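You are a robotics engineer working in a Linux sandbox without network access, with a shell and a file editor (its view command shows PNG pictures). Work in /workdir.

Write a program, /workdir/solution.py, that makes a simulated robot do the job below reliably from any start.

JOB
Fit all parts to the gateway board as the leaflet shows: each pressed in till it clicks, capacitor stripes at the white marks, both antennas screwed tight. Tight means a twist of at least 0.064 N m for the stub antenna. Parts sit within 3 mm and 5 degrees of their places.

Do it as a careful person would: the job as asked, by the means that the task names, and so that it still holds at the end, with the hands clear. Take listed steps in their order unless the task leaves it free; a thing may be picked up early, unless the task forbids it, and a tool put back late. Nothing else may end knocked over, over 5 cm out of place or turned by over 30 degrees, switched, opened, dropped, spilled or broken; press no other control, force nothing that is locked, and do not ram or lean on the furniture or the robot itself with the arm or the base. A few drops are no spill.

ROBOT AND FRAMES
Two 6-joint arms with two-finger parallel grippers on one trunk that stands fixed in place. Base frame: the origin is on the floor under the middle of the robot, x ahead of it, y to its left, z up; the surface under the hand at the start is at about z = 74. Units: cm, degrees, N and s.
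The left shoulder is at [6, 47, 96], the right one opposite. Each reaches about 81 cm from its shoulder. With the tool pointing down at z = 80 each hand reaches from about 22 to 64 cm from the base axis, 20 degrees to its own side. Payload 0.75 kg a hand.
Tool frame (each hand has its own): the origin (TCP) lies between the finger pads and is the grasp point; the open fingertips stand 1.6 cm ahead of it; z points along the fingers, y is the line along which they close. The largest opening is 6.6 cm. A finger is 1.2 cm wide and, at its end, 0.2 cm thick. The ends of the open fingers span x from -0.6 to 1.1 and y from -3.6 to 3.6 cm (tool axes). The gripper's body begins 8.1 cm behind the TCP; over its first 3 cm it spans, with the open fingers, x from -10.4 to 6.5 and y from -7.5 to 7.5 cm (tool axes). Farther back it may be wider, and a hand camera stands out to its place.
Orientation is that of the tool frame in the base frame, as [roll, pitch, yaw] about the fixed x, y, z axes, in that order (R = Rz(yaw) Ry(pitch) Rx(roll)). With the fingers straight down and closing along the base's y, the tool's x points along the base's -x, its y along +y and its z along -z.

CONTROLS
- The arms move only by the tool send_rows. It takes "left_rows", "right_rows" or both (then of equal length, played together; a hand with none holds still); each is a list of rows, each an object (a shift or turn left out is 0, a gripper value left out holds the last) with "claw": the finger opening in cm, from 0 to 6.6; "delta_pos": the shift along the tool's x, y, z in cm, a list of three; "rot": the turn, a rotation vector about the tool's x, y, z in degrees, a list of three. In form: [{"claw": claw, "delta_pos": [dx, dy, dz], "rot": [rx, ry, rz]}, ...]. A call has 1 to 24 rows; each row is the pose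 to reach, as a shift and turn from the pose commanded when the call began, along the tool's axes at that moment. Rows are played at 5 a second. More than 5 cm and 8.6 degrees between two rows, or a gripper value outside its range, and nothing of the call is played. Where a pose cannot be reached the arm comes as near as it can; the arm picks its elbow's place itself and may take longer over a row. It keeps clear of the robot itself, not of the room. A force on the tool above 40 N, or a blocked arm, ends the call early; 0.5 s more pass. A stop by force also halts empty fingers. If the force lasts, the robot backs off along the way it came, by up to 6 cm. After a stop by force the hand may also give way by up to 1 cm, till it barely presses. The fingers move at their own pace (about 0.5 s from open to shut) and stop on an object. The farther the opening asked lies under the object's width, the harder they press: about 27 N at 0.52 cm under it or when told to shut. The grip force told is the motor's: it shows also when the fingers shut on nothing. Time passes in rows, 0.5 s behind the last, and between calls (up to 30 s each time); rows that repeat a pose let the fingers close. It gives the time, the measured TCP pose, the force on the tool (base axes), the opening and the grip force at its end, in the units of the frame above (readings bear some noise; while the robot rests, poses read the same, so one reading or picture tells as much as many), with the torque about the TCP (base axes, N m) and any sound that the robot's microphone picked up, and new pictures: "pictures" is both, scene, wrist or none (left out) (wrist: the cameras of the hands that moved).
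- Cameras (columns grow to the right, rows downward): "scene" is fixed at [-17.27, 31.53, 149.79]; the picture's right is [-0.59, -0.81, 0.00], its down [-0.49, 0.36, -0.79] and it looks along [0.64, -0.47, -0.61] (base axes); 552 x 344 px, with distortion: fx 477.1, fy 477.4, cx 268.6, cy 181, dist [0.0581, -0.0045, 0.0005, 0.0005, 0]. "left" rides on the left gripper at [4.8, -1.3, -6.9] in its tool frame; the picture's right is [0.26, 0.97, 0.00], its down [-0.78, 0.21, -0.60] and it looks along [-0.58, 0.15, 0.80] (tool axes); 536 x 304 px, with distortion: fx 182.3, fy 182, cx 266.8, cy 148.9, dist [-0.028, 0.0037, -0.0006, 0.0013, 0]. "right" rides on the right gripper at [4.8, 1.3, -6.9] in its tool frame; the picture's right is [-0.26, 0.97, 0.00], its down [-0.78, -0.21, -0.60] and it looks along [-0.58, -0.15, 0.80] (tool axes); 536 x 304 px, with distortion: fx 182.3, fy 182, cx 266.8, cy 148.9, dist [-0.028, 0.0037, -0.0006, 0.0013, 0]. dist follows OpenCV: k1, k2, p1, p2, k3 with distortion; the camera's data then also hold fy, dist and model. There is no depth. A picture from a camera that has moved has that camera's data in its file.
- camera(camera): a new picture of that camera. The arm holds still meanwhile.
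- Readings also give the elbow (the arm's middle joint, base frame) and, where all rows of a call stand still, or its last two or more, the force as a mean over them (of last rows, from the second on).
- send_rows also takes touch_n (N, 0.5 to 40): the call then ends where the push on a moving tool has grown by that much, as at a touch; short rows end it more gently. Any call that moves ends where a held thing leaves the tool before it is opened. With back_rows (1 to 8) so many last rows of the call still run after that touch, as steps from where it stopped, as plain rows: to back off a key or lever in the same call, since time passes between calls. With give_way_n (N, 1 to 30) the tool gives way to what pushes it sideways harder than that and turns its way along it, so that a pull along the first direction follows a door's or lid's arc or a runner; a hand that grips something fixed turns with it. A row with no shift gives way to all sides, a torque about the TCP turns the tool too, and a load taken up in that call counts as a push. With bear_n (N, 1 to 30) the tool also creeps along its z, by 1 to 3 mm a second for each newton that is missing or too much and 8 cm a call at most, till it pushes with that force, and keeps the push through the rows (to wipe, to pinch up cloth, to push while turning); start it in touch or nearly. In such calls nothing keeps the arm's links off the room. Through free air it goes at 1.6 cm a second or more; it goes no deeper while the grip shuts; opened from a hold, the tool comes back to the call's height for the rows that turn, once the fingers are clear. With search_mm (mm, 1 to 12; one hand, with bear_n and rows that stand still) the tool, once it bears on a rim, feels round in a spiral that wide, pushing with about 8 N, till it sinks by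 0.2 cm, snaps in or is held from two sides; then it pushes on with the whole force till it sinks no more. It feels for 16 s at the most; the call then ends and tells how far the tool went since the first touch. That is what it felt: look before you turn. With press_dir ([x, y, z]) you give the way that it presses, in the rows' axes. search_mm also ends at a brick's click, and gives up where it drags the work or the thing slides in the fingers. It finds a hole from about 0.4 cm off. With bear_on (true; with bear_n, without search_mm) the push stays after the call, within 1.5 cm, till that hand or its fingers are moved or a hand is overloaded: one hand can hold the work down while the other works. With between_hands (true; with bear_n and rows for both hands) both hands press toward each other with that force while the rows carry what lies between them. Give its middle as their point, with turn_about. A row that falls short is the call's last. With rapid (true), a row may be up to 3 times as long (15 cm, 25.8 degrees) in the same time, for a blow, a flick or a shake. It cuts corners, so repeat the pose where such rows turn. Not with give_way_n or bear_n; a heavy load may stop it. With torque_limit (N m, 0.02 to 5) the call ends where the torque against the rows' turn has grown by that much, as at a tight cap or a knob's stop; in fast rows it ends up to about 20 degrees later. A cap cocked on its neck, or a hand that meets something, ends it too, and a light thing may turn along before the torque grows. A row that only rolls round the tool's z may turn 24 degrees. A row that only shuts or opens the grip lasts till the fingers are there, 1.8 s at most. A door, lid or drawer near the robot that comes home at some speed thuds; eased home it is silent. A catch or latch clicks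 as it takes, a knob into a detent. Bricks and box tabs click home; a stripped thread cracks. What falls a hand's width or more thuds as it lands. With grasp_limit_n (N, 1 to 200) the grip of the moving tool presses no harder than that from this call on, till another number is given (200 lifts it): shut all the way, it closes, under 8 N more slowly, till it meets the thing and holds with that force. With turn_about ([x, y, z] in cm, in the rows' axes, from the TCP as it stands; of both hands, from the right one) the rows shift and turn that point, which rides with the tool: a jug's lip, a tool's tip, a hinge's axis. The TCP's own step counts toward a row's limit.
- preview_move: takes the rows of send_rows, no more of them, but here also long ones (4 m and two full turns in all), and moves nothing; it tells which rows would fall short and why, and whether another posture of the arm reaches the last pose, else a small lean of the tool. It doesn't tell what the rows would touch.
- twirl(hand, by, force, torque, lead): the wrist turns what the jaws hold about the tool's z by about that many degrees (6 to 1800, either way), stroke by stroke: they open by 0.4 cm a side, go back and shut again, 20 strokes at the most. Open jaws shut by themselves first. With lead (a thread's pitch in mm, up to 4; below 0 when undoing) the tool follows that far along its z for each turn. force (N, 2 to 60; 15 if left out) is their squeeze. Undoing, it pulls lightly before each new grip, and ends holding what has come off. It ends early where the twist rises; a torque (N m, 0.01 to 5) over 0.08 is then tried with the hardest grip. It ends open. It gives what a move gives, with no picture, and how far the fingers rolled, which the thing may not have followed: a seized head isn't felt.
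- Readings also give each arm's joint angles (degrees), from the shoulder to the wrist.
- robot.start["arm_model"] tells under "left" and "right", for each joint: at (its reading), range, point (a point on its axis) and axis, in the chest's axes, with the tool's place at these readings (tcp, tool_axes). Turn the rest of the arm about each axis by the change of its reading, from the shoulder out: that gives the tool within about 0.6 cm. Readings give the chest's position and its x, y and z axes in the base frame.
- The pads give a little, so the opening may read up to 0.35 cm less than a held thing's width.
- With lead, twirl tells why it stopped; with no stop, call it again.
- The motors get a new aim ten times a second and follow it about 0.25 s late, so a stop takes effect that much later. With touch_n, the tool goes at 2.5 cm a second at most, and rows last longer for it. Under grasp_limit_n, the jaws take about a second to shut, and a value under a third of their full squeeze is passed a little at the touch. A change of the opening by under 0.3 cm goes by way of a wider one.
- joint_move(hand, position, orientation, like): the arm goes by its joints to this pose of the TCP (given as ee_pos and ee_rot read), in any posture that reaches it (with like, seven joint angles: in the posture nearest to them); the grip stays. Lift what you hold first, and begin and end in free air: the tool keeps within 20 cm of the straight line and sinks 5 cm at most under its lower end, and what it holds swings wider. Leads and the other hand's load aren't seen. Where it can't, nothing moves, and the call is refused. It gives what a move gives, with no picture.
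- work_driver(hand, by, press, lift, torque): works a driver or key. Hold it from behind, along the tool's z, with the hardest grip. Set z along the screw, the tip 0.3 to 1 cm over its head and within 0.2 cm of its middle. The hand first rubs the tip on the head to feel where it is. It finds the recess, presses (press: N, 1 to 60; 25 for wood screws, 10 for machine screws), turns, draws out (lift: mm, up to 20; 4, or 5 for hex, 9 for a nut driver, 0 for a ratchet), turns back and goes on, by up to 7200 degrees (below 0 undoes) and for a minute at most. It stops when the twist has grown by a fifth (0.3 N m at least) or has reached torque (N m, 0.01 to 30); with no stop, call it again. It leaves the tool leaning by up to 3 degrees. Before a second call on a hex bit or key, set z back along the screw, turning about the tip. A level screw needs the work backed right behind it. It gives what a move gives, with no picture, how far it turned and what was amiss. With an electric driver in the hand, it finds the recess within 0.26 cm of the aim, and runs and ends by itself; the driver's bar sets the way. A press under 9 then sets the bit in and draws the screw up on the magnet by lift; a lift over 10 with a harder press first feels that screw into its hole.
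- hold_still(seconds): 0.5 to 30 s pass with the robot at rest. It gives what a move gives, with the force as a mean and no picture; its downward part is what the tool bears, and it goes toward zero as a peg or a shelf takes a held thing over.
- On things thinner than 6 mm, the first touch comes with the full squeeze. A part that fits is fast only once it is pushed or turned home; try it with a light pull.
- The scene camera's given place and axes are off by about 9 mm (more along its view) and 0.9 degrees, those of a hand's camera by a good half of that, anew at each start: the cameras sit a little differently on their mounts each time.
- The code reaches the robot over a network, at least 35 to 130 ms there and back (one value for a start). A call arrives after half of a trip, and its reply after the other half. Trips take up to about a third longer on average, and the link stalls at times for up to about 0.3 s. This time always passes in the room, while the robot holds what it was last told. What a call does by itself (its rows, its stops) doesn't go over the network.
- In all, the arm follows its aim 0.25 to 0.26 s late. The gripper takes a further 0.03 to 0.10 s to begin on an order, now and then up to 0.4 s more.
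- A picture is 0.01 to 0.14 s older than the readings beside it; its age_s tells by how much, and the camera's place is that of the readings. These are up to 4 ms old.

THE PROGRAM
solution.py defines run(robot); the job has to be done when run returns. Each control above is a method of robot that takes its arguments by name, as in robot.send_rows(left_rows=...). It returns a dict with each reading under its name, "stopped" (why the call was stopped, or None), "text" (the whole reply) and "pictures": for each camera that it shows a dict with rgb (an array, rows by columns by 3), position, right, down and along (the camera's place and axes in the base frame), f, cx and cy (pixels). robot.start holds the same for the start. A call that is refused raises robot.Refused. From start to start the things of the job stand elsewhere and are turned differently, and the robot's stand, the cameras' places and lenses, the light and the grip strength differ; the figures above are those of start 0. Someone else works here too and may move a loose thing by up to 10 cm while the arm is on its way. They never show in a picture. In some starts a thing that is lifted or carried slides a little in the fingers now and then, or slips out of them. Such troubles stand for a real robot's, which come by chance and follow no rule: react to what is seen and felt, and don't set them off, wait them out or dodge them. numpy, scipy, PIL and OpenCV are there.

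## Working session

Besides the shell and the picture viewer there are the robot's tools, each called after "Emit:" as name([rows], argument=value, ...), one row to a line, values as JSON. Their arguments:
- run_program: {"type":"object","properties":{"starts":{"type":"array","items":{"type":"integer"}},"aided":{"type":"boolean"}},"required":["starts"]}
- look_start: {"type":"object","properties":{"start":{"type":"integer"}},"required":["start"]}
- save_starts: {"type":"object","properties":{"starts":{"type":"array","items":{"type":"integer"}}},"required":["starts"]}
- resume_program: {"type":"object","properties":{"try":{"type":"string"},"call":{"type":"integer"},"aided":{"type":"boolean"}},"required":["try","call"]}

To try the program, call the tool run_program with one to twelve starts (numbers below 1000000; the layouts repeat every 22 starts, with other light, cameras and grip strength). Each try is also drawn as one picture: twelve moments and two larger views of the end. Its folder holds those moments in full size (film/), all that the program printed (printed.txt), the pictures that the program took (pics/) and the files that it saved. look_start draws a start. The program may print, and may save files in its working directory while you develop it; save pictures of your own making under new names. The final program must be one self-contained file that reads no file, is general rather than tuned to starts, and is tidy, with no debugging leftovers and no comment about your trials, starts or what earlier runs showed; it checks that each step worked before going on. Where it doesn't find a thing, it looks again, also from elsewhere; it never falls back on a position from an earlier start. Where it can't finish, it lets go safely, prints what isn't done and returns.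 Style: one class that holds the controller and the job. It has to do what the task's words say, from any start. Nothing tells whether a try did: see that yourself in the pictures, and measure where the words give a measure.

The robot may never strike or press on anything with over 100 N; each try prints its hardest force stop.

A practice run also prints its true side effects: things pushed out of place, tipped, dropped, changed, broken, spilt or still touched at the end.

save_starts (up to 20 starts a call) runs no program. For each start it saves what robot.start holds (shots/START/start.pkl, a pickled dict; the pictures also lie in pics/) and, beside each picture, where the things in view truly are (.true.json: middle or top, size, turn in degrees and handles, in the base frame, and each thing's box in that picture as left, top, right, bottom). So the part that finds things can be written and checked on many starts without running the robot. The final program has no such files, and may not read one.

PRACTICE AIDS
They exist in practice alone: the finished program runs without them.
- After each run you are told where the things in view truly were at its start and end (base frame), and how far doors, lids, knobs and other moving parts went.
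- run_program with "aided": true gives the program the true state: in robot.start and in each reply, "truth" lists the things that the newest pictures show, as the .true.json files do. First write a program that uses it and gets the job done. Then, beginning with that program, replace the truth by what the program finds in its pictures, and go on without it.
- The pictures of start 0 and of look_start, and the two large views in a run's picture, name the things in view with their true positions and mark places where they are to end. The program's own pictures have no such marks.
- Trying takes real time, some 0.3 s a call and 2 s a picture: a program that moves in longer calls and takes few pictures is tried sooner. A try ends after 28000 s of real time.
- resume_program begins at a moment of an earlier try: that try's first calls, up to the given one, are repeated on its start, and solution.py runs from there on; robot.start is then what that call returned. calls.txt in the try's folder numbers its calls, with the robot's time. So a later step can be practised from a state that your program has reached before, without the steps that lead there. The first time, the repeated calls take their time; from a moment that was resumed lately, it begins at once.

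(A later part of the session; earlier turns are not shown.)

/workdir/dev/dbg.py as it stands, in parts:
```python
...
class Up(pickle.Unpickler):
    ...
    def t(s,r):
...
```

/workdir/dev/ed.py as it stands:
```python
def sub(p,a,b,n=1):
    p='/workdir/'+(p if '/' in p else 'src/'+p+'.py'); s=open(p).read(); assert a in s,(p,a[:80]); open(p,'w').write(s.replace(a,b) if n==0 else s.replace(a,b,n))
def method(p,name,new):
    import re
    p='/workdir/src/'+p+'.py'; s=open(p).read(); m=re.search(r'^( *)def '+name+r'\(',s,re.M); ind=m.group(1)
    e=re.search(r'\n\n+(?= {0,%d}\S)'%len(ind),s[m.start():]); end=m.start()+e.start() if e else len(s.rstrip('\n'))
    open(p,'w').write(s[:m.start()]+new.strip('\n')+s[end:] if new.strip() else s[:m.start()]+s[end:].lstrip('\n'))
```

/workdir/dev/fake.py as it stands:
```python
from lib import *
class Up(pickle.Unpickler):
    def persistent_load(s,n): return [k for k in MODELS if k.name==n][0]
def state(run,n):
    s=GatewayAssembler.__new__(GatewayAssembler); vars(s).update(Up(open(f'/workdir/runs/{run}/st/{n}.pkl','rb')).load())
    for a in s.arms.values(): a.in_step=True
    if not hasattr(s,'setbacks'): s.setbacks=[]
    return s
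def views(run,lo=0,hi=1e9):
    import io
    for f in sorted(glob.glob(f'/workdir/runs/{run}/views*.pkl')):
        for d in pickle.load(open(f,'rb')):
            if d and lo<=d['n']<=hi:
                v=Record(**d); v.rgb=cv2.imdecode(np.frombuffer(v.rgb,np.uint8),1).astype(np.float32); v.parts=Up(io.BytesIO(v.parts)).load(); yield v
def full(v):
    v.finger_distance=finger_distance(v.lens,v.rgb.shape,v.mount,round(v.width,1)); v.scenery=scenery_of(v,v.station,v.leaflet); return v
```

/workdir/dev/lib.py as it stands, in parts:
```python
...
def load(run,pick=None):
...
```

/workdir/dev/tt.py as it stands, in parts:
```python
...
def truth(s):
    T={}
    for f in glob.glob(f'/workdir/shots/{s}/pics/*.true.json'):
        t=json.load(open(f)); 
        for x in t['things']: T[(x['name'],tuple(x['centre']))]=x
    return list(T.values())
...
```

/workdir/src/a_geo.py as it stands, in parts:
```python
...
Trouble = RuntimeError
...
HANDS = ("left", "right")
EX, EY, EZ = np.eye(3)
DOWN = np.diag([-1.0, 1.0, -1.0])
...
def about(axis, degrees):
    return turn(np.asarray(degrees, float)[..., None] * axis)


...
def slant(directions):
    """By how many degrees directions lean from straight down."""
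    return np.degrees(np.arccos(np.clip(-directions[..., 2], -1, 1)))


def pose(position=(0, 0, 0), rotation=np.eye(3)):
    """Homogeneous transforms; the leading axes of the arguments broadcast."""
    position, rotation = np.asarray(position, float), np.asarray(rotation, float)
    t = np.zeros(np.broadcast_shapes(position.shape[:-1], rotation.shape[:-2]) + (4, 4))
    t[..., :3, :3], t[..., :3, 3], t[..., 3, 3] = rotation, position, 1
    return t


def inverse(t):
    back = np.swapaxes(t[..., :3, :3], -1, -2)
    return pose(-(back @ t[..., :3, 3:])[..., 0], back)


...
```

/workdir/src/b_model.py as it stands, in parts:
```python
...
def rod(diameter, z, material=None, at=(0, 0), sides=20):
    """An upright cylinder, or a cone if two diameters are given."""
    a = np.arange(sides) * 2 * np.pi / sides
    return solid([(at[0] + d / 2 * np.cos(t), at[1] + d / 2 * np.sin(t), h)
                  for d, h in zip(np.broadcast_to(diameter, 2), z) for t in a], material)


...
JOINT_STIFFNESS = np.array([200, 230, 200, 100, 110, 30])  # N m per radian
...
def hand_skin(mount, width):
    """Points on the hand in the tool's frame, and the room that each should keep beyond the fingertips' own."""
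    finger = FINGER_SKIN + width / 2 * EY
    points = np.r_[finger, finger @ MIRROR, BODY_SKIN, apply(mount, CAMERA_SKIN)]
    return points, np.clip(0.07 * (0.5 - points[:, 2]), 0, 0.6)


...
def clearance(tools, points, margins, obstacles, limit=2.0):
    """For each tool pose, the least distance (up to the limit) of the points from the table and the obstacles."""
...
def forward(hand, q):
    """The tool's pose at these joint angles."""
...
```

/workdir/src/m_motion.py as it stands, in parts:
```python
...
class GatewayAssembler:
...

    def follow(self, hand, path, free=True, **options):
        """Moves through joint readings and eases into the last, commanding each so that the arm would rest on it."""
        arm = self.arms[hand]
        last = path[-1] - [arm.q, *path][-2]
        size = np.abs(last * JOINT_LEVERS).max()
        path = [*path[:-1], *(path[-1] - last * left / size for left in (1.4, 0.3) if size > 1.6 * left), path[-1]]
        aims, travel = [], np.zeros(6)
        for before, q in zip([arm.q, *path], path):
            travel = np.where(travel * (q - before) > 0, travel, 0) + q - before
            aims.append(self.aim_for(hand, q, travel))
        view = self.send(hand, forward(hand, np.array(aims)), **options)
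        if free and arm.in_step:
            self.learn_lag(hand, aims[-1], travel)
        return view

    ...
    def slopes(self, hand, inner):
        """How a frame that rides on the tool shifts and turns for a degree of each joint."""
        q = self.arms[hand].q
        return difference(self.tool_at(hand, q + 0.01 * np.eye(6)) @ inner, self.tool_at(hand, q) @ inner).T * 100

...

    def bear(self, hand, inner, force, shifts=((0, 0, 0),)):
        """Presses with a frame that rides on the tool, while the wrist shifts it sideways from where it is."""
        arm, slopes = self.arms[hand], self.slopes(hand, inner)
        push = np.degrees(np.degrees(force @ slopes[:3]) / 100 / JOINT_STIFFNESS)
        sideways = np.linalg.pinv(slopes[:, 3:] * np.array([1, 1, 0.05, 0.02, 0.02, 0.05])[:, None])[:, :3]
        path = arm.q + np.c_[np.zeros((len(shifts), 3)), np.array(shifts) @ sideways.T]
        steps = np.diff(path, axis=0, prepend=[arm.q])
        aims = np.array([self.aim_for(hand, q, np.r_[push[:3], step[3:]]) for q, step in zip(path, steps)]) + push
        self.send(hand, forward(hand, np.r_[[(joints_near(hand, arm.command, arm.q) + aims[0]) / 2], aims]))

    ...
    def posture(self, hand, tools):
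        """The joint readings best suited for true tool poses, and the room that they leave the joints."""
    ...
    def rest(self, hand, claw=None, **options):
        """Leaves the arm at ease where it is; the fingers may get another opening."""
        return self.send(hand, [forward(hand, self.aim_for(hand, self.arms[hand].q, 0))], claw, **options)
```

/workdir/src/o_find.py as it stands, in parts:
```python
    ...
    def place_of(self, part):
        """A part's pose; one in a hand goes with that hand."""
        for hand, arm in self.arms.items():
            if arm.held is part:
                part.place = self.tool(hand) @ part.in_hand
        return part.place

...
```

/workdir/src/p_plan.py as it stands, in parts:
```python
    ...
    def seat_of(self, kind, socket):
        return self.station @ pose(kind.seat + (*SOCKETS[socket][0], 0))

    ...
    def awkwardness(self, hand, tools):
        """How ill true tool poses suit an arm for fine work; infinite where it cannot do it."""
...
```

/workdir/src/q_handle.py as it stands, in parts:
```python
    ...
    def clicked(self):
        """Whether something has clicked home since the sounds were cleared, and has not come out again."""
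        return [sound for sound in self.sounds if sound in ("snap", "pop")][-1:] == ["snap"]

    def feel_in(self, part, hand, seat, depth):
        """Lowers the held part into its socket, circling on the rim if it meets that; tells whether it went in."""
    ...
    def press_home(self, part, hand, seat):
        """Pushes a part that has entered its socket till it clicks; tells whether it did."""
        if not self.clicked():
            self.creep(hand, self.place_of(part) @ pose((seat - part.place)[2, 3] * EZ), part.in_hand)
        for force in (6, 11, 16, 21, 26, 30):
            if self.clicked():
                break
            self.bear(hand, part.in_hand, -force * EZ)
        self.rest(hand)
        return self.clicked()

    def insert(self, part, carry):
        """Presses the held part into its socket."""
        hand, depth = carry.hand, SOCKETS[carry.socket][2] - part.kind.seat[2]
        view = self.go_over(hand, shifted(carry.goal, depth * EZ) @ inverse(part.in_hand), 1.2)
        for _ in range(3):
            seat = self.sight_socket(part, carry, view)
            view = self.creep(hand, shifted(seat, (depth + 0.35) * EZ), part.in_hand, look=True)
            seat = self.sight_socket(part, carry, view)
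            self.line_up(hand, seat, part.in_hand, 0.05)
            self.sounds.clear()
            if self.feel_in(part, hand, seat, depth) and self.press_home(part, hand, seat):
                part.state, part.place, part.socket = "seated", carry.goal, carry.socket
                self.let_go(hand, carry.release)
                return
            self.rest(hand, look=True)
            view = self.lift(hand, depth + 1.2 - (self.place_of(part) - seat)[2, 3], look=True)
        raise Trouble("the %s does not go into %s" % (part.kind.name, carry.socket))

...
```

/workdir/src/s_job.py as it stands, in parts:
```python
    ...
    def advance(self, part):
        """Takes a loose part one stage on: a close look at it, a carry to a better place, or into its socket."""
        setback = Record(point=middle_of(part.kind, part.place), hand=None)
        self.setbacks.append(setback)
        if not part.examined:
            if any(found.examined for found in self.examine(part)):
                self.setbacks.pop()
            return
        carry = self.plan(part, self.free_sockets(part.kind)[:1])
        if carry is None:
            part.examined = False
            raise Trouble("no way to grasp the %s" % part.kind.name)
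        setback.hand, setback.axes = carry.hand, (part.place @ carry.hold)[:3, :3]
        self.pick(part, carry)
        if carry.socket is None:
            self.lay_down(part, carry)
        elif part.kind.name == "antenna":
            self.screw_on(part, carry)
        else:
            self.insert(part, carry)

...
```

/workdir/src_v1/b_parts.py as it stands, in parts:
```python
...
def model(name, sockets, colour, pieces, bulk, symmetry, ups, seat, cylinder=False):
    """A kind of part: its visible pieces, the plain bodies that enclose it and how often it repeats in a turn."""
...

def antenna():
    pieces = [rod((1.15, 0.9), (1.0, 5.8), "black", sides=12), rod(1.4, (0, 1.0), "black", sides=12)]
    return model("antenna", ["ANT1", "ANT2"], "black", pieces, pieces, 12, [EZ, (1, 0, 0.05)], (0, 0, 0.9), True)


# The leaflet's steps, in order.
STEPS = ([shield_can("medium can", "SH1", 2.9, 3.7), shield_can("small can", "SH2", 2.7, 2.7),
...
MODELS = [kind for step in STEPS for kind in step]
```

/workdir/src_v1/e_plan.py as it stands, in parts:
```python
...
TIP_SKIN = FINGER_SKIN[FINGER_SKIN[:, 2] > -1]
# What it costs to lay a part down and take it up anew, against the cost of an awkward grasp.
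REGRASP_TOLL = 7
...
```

View /workdir/v/b.png

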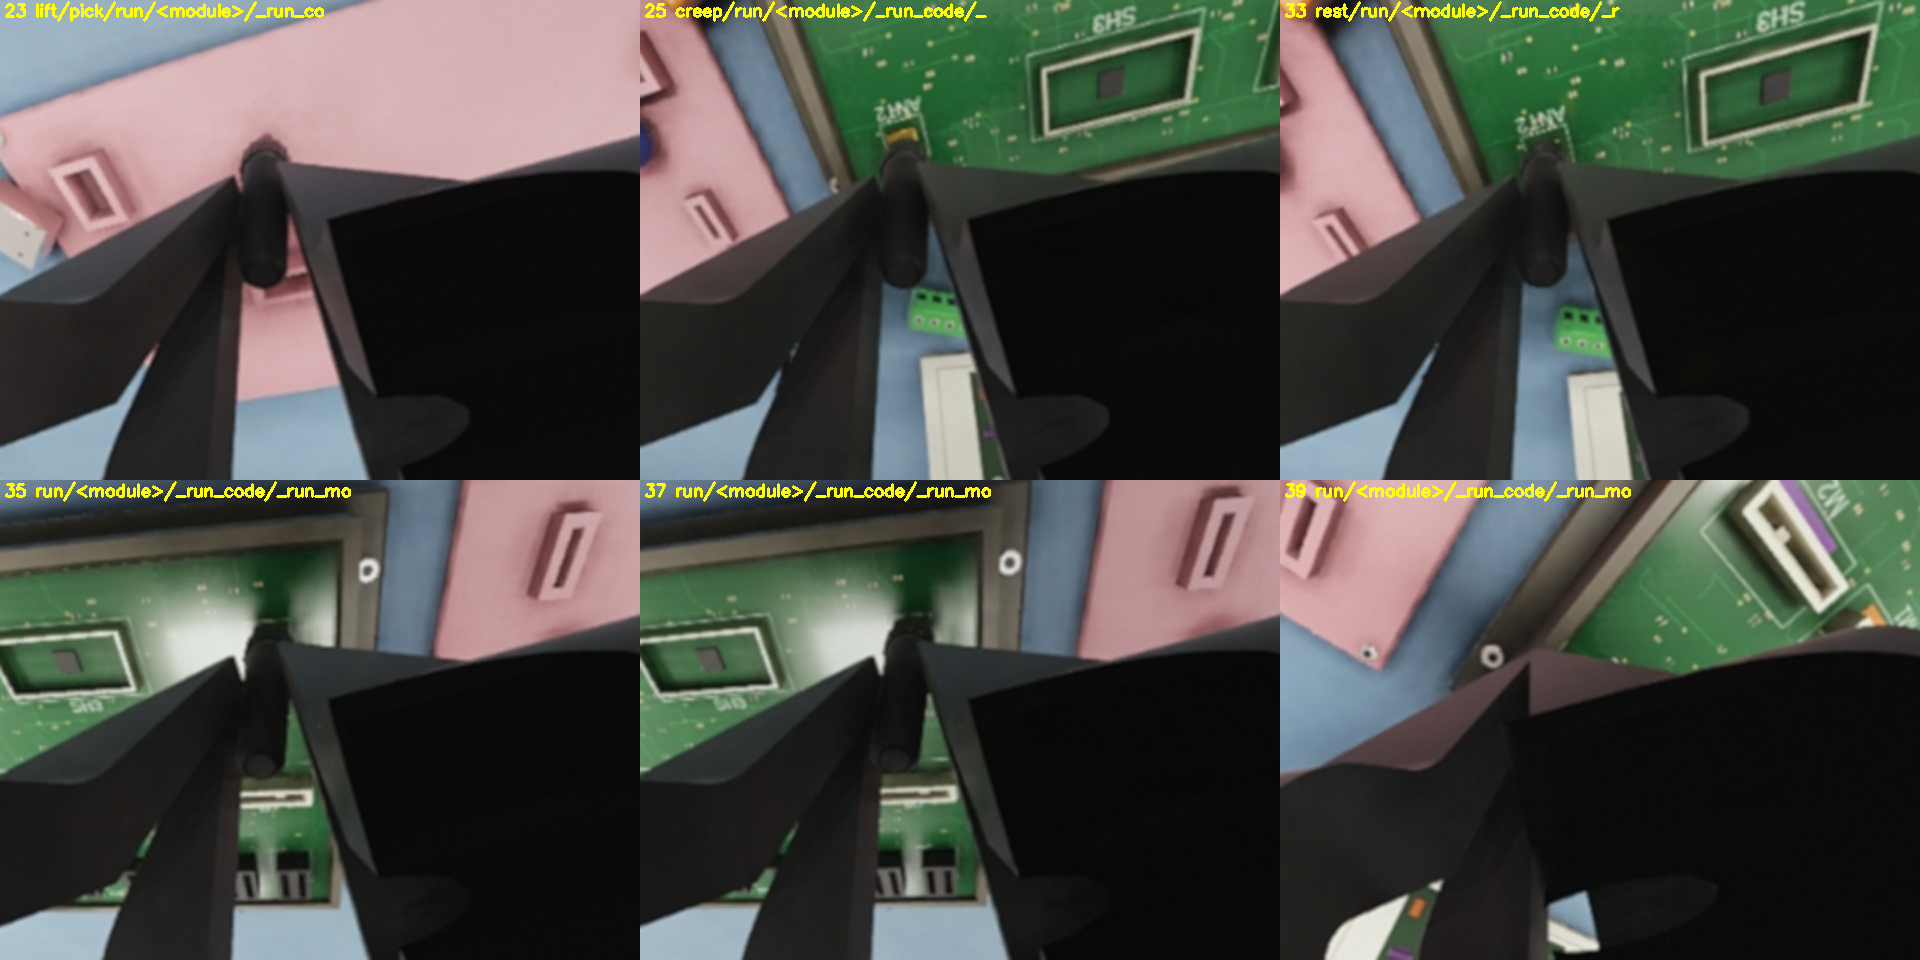

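View /workdir/v/a.png

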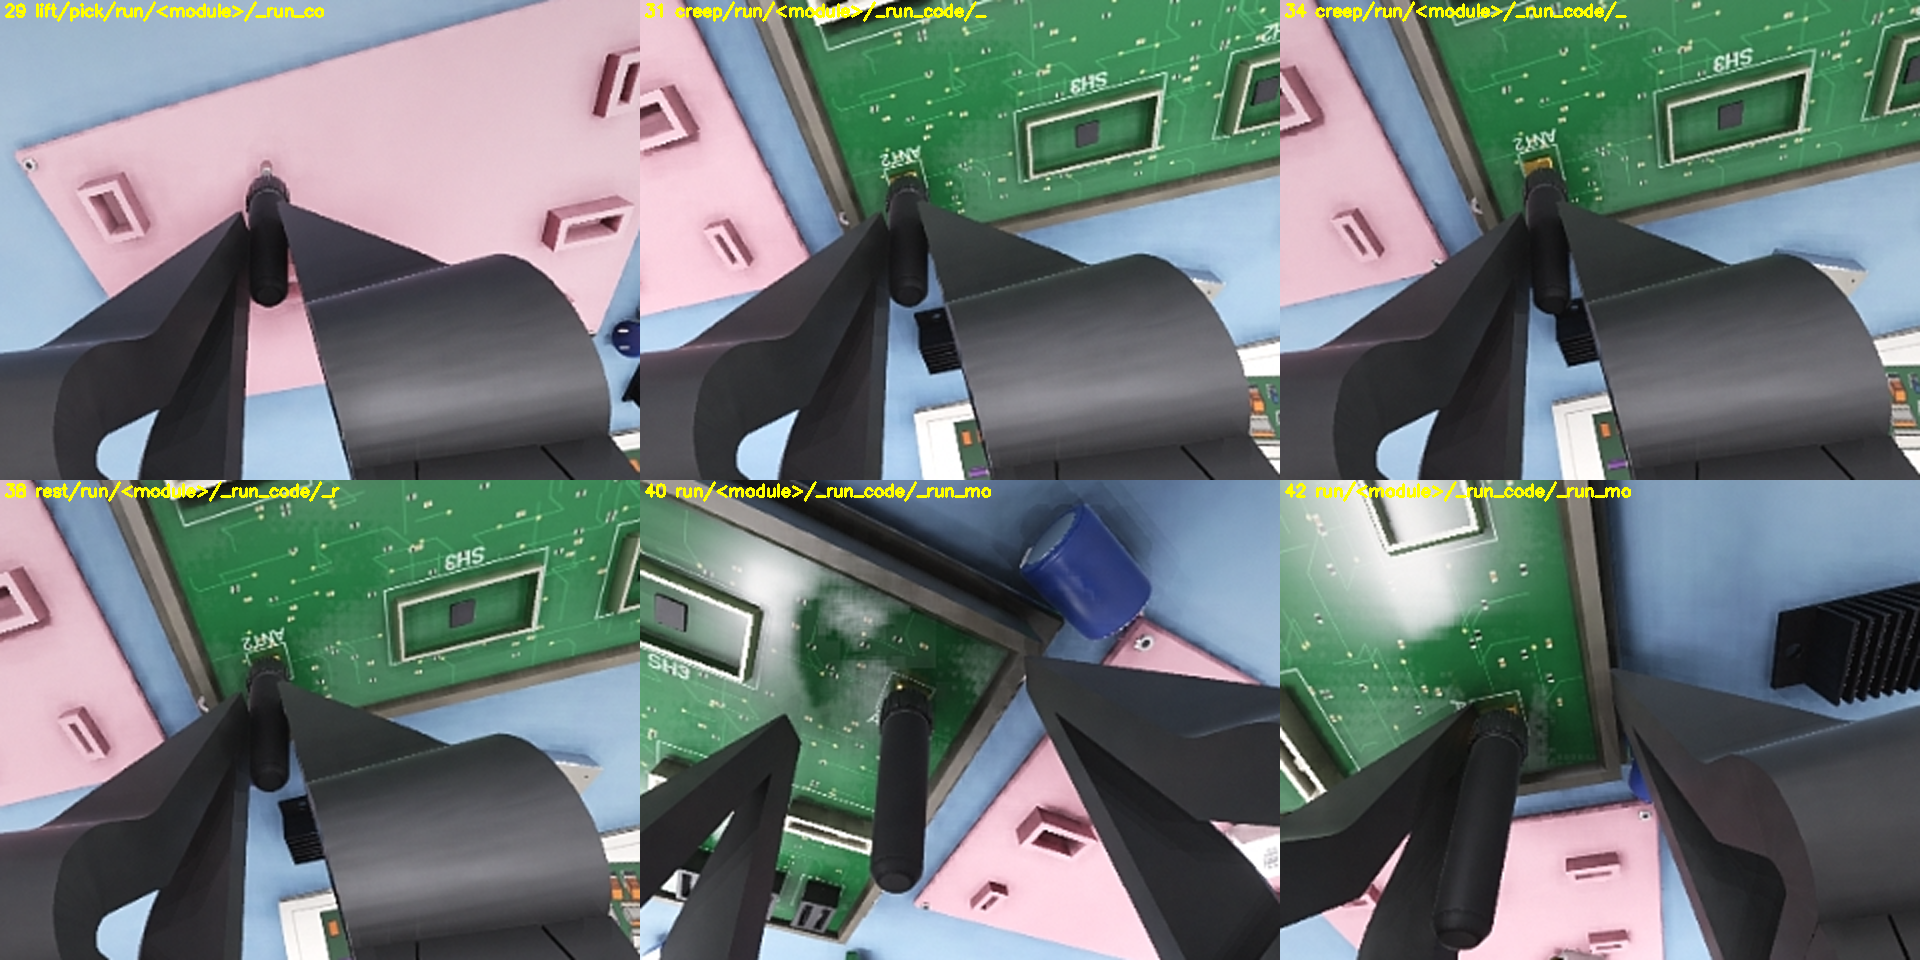

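```bash
cd /workdir/dev; cat > t56.py <<'E'
from fake import *
import sys
for run in sys.argv[1:]:
  for v in views(run):
    T=[t for t in v.truth if 'anten' in t['name']]
    print(v.n,len(v.truth),[{k:x for k,x in t.items() if k not in('box','name','boxes')} for t in T][:2])
E
python t56.py 017_start1 017_start9 | tail -32 | cut -c1-260
```

```text
35 16 [{'centre': [43.5, -8.7, 77.4], 'size': [1.4, 1.4, 5.8], 'yaw': -90.0, 'tilt': 0, 'foot_top_z': [74.5, 80.3]}]
37 16 [{'centre': [43.5, -8.7, 77.4], 'size': [1.4, 1.4, 5.8], 'yaw': -90.0, 'tilt': 0, 'foot_top_z': [74.5, 80.3]}]
39 16 [{'centre': [43.5, -8.7, 77.4], 'size': [1.4, 1.4, 5.8], 'yaw': -90.0, 'tilt': 0, 'foot_top_z': [74.5, 80.3]}]
41 16 [{'centre': [43.5, -8.7, 77.4], 'size': [1.4, 1.4, 5.8], 'yaw': -90.0, 'tilt': 0, 'foot_top_z': [74.5, 80.3]}]
43 16 [{'centre': [43.5, -8.7, 77.4], 'size': [1.4, 1.4, 5.8], 'yaw': -90.0, 'tilt': 0, 'foot_top_z': [74.5, 80.3]}]
45 16 [{'centre': [43.5, -8.7, 77.4], 'size': [1.4, 1.4, 5.8], 'yaw': -90.0, 'tilt': 0, 'foot_top_z': [74.5, 80.3]}]
47 16 [{'centre': [43.5, -8.7, 77.4], 'size': [1.4, 1.4, 5.8], 'yaw': -90.0, 'tilt': 0, 'foot_top_z': [74.5, 80.3]}]
4 16 []
5 16 []
7 16 []
10 16 []
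11 16 [{'centre': [43.5, -3.7, 77.4], 'size': [1.4, 1.4, 5.8], 'yaw': -90.0, 'tilt': 0, 'foot_top_z': [74.5, 80.3]}]
13 16 []
14 16 [{'centre': [43.5, -3.7, 77.4], 'size': [1.4, 1.4, 5.8], 'yaw': -90.0, 'tilt': 0, 'foot_top_z': [74.5, 80.3]}, {'centre': [43.5, -59.9, 77.4], 'size': [1.4, 1.4, 5.8], 'yaw': -90.0, 'tilt': 0, 'foot_top_z': [74.5, 80.3]}]
16 16 [{'centre': [43.5, -3.7, 77.4], 'size': [1.4, 1.4, 5.8], 'yaw': -90.0, 'tilt': 0, 'foot_top_z': [74.5, 80.3]}, {'centre': [43.5, -59.9, 77.4], 'size': [1.4, 1.4, 5.8], 'yaw': -90.0, 'tilt': 0, 'foot_top_z': [74.5, 80.3]}]
18 16 []
19 16 []
20 16 [{'centre': [43.5, -3.7, 77.4], 'size': [1.4, 1.4, 5.8], 'yaw': -90.0, 'tilt': 0, 'foot_top_z': [74.5, 80.3]}]
22 16 []
29 16 [{'centre': [43.5, -3.7, 77.4], 'size': [1.4, 1.4, 5.8], 'yaw': -90.0, 'tilt': 0, 'foot_top_z': [74.5, 80.3]}]
30 16 [{'centre': [43.5, -3.7, 77.4], 'size': [1.4, 1.4, 5.8], 'yaw': -90.0, 'tilt': 0, 'foot_top_z': [74.5, 80.3]}]
31 16 [{'centre': [43.5, -3.7, 77.4], 'size': [1.4, 1.4, 5.8], 'yaw': -90.0, 'tilt': 0, 'foot_top_z': [74.5, 80.3]}]
33 16 [{'centre': [43.5, -3.7, 77.4], 'size': [1.4, 1.4, 5.8], 'yaw': -90.0, 'tilt': 0, 'foot_top_z': [74.5, 80.3]}]
34 16 [{'centre': [43.5, -3.7, 77.4], 'size': [1.4, 1.4, 5.8], 'yaw': -90.0, 'tilt': 0, 'foot_top_z': [74.5, 80.3]}]
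38 16 [{'centre': [43.5, -3.7, 77.4], 'size': [1.4, 1.4, 5.8], 'yaw': -90.0, 'tilt': 0, 'foot_top_z': [74.5, 80.3]}]
40 16 []
42 16 []
44 16 []
46 16 []
48 16 []
50 16 []
52 16 []
```

```bash
cd /workdir/dev; python - <<'E'
from fake import *
for v in views('017_start9'):
    if v.n in (20,29,40): print(v.n,[(t['name'][:9],t['centre'][:2]) for t in v.truth])
print(v.truth[0])
E
ls ../runs/017_start9 ../runs/017_start9/pics | head -40; cat ../runs/017_start9/calls.txt | tail -14 | cut -c1-200
```

```text
20 [('medium sh', [34.1, 17.4]), ('small shi', [29.5, -60.9]), ('long shie', [64.3, -24.9]), ('heat sink', [65.0, -37.6]), ('heat sink', [52.7, 18.6]), ('blade fus', [62.1, -17.7]), ('blade fus', [25.9, -17.7]), ('three-way', [33.8, -25.0]), ('four-way ', [52.3, -1.8]), ('five-way ', [30.9, -42.7]), ('plug-in r', [37.2, -1.1]), ('plug-in r', [33.8, -1.8]), ('capacitor', [27.9, -29.7]), ('radio car', [52.8, -55.8]), ('radio car', [33.6, -18.7]), ('stub ante', [43.5, -3.7])]
29 [('medium sh', [34.1, 17.4]), ('small shi', [29.5, -60.9]), ('long shie', [64.3, -24.9]), ('heat sink', [65.0, -37.6]), ('heat sink', [52.7, 18.6]), ('blade fus', [62.1, -17.7]), ('blade fus', [25.9, -17.7]), ('three-way', [33.8, -25.0]), ('four-way ', [52.3, -1.8]), ('five-way ', [30.9, -42.7]), ('plug-in r', [37.2, -1.1]), ('plug-in r', [33.8, -1.8]), ('capacitor', [58.8, -40.6]), ('capacitor', [27.9, -29.7]), ('radio car', [33.6, -18.7]), ('stub ante', [43.5, -3.7])]
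40 [('medium sh', [34.1, 17.4]), ('small shi', [29.5, -60.9]), ('long shie', [64.3, -24.9]), ('heat sink', [65.0, -37.6]), ('heat sink', [52.7, 18.6]), ('blade fus', [62.1, -17.7]), ('blade fus', [25.9, -17.7]), ('three-way', [33.8, -25.0]), ('four-way ', [52.3, -1.8]), ('five-way ', [30.9, -42.7]), ('plug-in r', [37.2, -1.1]), ('plug-in r', [33.8, -1.8]), ('capacitor', [58.8, -40.6]), ('capacitor', [27.9, -29.7]), ('radio car', [52.8, -55.8]), ('radio car', [33.6, -18.7])]
{'name': 'medium shield can', 'centre': [34.1, 17.4, 74.6], 'size': [3.7, 2.9, 1.2], 'yaw': 127.0, 'tilt': 0, 'foot_top_z': [74.0, 75.2]}
../runs/017_start9:
calls.pkl
calls.txt
film
film.png
log.txt
pics
printed.txt
solution.py
st
views00.pkl

../runs/017_start9/pics:
000_left.json
000_left.png
000_right.json
000_right.png
000_scene.json
000_scene.png
003_scene.json
003_scene.png
004_right.json
004_right.png
005_right.json
005_right.png
008_right.json
008_right.png
012_right.json
012_right.png
013_right.json
013_right.png
016_right.json
016_right.png
018_right.json
018_right.png
021_right.json
021_right.png
023_right.json
023_right.png
024_right.json
39 141.7 s twirl
40 142.5 s send_rows
41 235.5 s twirl
42 236.3 s send_rows
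43 238.5 s twirl
44 239.3 s send_rows
45 241.4 s twirl
46 242.3 s send_rows
47 244.4 s twirl
48 245.2 s send_rows
49 247.4 s twirl
50 248.2 s send_rows
51 250.4 s twirl
52 251.2 s send_rows
```

```bash
cd /workdir; python - <<'E'
import sys; sys.path.insert(0,'dev')
from ed import *
method('b_parts','antenna','''
def antenna():
    pieces = [rod((1.15, 1.0), (1.0, 5.7), "black", sides=12), rod(1.4, (0, 1.0), "black", sides=12)]
    bulk = [rod(1.13, (1.3, 3.3), sides=12), pieces[1], rod(1.13, (1.0, 5.8), sides=12)]
    return model("antenna", ["ANT1", "ANT2"], "black", pieces, bulk, 12, [EZ, (1, 0, 0.05)], (0, 0, 0.5), True)
''')
M='m_motion'
sub(M,"def follow(self, hand, path, free=True, **options):","def follow(self, hand, path, free=True, push=0, **options):")
sub(M,"forward(hand, np.array(aims)), **options)","forward(hand, np.array(aims) + push), **options)")
sub(M,'''    def bear(self''','''    def wind_up(self, hand, inner, force):
        """By how much each joint's command must lead for a frame on the tool to push with this force."""
        return np.degrees(np.degrees(force @ self.slopes(hand, inner)[:3]) / 100 / JOINT_STIFFNESS)

    def bear(self''')
sub(M,'''        arm, slopes = self.arms[hand], self.slopes(hand, inner)
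        push = np.degrees(np.degrees(force @ slopes[:3]) / 100 / JOINT_STIFFNESS)
''','''        arm, slopes, push = self.arms[hand], self.slopes(hand, inner), self.wind_up(hand, inner, force)
''')
sub('q_handle','''            if self.feel_in(part, hand, seat, depth) and self.press_home(part, hand, seat):''','''            if self.feel_in(part, hand, seat, depth) and self.press_home(part, hand, seat):''')
sub('q_handle','''        for force in (6, 11, 16, 21, 26, 30):
            if self.clicked():
                break
            self.bear(hand, part.in_hand, -force * EZ)
        self.rest(hand)
        return self.clicked()
''','''        screwed = part.kind.name == "antenna"
        for force in (5,) if screwed else (6, 11, 16, 21, 26, 30):
            if self.clicked():
                break
            self.bear(hand, part.in_hand, -force * EZ)
        self.rest(hand)
        return (self.place_of(part) - seat)[2, 3] < 0.3 if screwed else self.clicked()
''')
sub('s_job','''        elif part.kind.name == "antenna":
            self.screw_on(part, carry)
''','')
E
cat > src/r_screw.py <<'E'
    # ------------------------------------------------------------ screwing an antenna on

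    def plan_strokes(self, part):
        """The hand, the hold and the range of angles for the longest easy strokes on an antenna's nut."""
        obstacles, angles, options = self.obstacles(part), np.arange(360, -360, -8), []
        for hand, lean in itertools.product(HANDS, (0, 15, -15, 24, -24, 32, -32, 40, -40, 48, -48)):
            axes = about(EY, lean) @ DOWN
            hold = pose(0.55 * EZ - axes @ NUT_GRIP, axes)
            tools = pose(part.place[:3, 3], about(EZ, angles)) @ hold
            q, costs = self.posture(hand, tools)[0], self.awkwardness(hand, tools)
            good = np.isfinite(costs) & (np.abs(np.diff(q, axis=0, append=q[-1:])).max(1) < 20)
            good[good] = clearance(tools[good], *hand_skin(self.arms[hand].mount, 2.4), obstacles, 0.5) > 0.3 if good.any() else []
            for first, count in itertools.product(range(45), range(5, 24, 2)):
                if good[first:first + count].all():
                    cost = 30 / (count - 1) ** 0.5 + costs[first:first + count].mean() + costs[first:first + count].max() / 2
                    options.append(Record(cost=cost, hand=hand, hold=hold, angles=angles[first:first + count]))
        if not options:
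            raise Trouble("no hand can turn the antenna")
        return min(options, key=lambda option: option.cost)

    def stroke_path(self, strokes, axis):
        """The joint readings along a stroke that tightens."""
        return self.posture(strokes.hand, pose(axis, about(EZ, strokes.angles)) @ strokes.hold)[0]

E
python - <<'E'
import sys; sys.path.insert(0,'/workdir/dev')
from ed import *
sub('e_plan','# What it costs to lay','''# The point between the pads with which an antenna's nut is turned.
NUT_GRIP = np.array([0.33, 0, 1.15])
# What it costs to lay''')
E
cat > dev/t57.py <<'E'
from fake import *
s=state('014_start1',72); S=pickle.load(open('stations.pkl','rb')); L=inverse(s.station)@s.leaflet
for i in (1,3,0,7,11,12,14):
    s.station=S[i]; s.leaflet=S[i]@L; s.parts=[Record(kind=k,place=s.seat_of(k,so),state='seated') for k in MODELS for so in k.sockets]
    for p in s.parts[-2:]:
        t0=time.process_time(); o=s.plan_strokes(p); q=s.stroke_path(o,p.place[:3,3]); print(i,o.hand,round(slant(o.hold[:3,2])),o.hold[2,0].round(1),o.angles[[0,-1]],round(o.cost,1),q.min(0).round(),q.max(0).round(),round(time.process_time()-t0,1))
E
cd dev; python t57.py
```

```text
1 right 0 0.0 [184   8] 7.5 [  31.  -27.   45.    1.   69. -151.] [ 31. -25.  48.   1.  70.  24.] 0.2
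1 right 0 0.0 [160 -16] 6.4 [   5.  -41.   74.    1.   55. -153.] [  6. -40.  76.   1.  56.  23.] 0.2
3 right 24 -0.4 [ 96 -16] 11.4 [ 31. -28.  31. -22.  40. -71.] [ 44. -17.  54.  25.  67.  71.] 0.1
3 right 0 0.0 [  40 -136] 6.6 [ 16. -36.  64.   1.  60. -22.] [ 17. -35.  66.   1.  61. 154.] 0.2
0 right 24 -0.4 [72 -8] 13.6 [ 26. -23.  30. -18.  45. -52.] [ 37. -16.  43.  21.  60.  54.] 0.1
0 right 0 0.0 [168  -8] 7.5 [  10.  -26.   43.    1.   70. -156.] [ 10. -24.  46.   1.  71.  20.] 0.2
7 right 24 -0.4 [ 96 -16] 11.6 [ 33. -27.  31. -22.  41. -69.] [ 47. -17.  53.  24.  66.  72.] 0.1
7 right 0 0.0 [176   0] 6.5 [  19.  -37.   65.    1.   59. -155.] [ 19. -35.  67.   1.  60.  21.] 0.2
11 left 24 -0.4 [352 288] 16.0 [-49. -19.  25. -14.  48. -46.] [-40. -13.  37.  18.  60.  38.] 0.1
11 right 0 0.0 [184   8] 7.2 [  27.  -30.   53.    1.   65. -155.] [ 28. -29.  55.   1.  66.  21.] 0.2
12 left 24 -0.4 [328 296] 22.3 [-46. -15.  23. -10.  52. -17.] [-42. -12.  28.   8.  57.  26.] 0.1
12 right 0 0.0 [184   8] 7.1 [  25.  -31.   54.    1.   65. -157.] [ 26. -30.  56.   1.  66.  19.] 0.2
14 left 24 -0.4 [  8 -88] 13.0 [-50. -25.  27. -20.  42. -65.] [-38. -14.  48.  23.  65.  59.] 0.1
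14 right 0 0.0 [184   8] 7.1 [  29.  -31.   54.    1.   65. -153.] [ 30. -30.  56.   1.  66.  23.] 0.2
```

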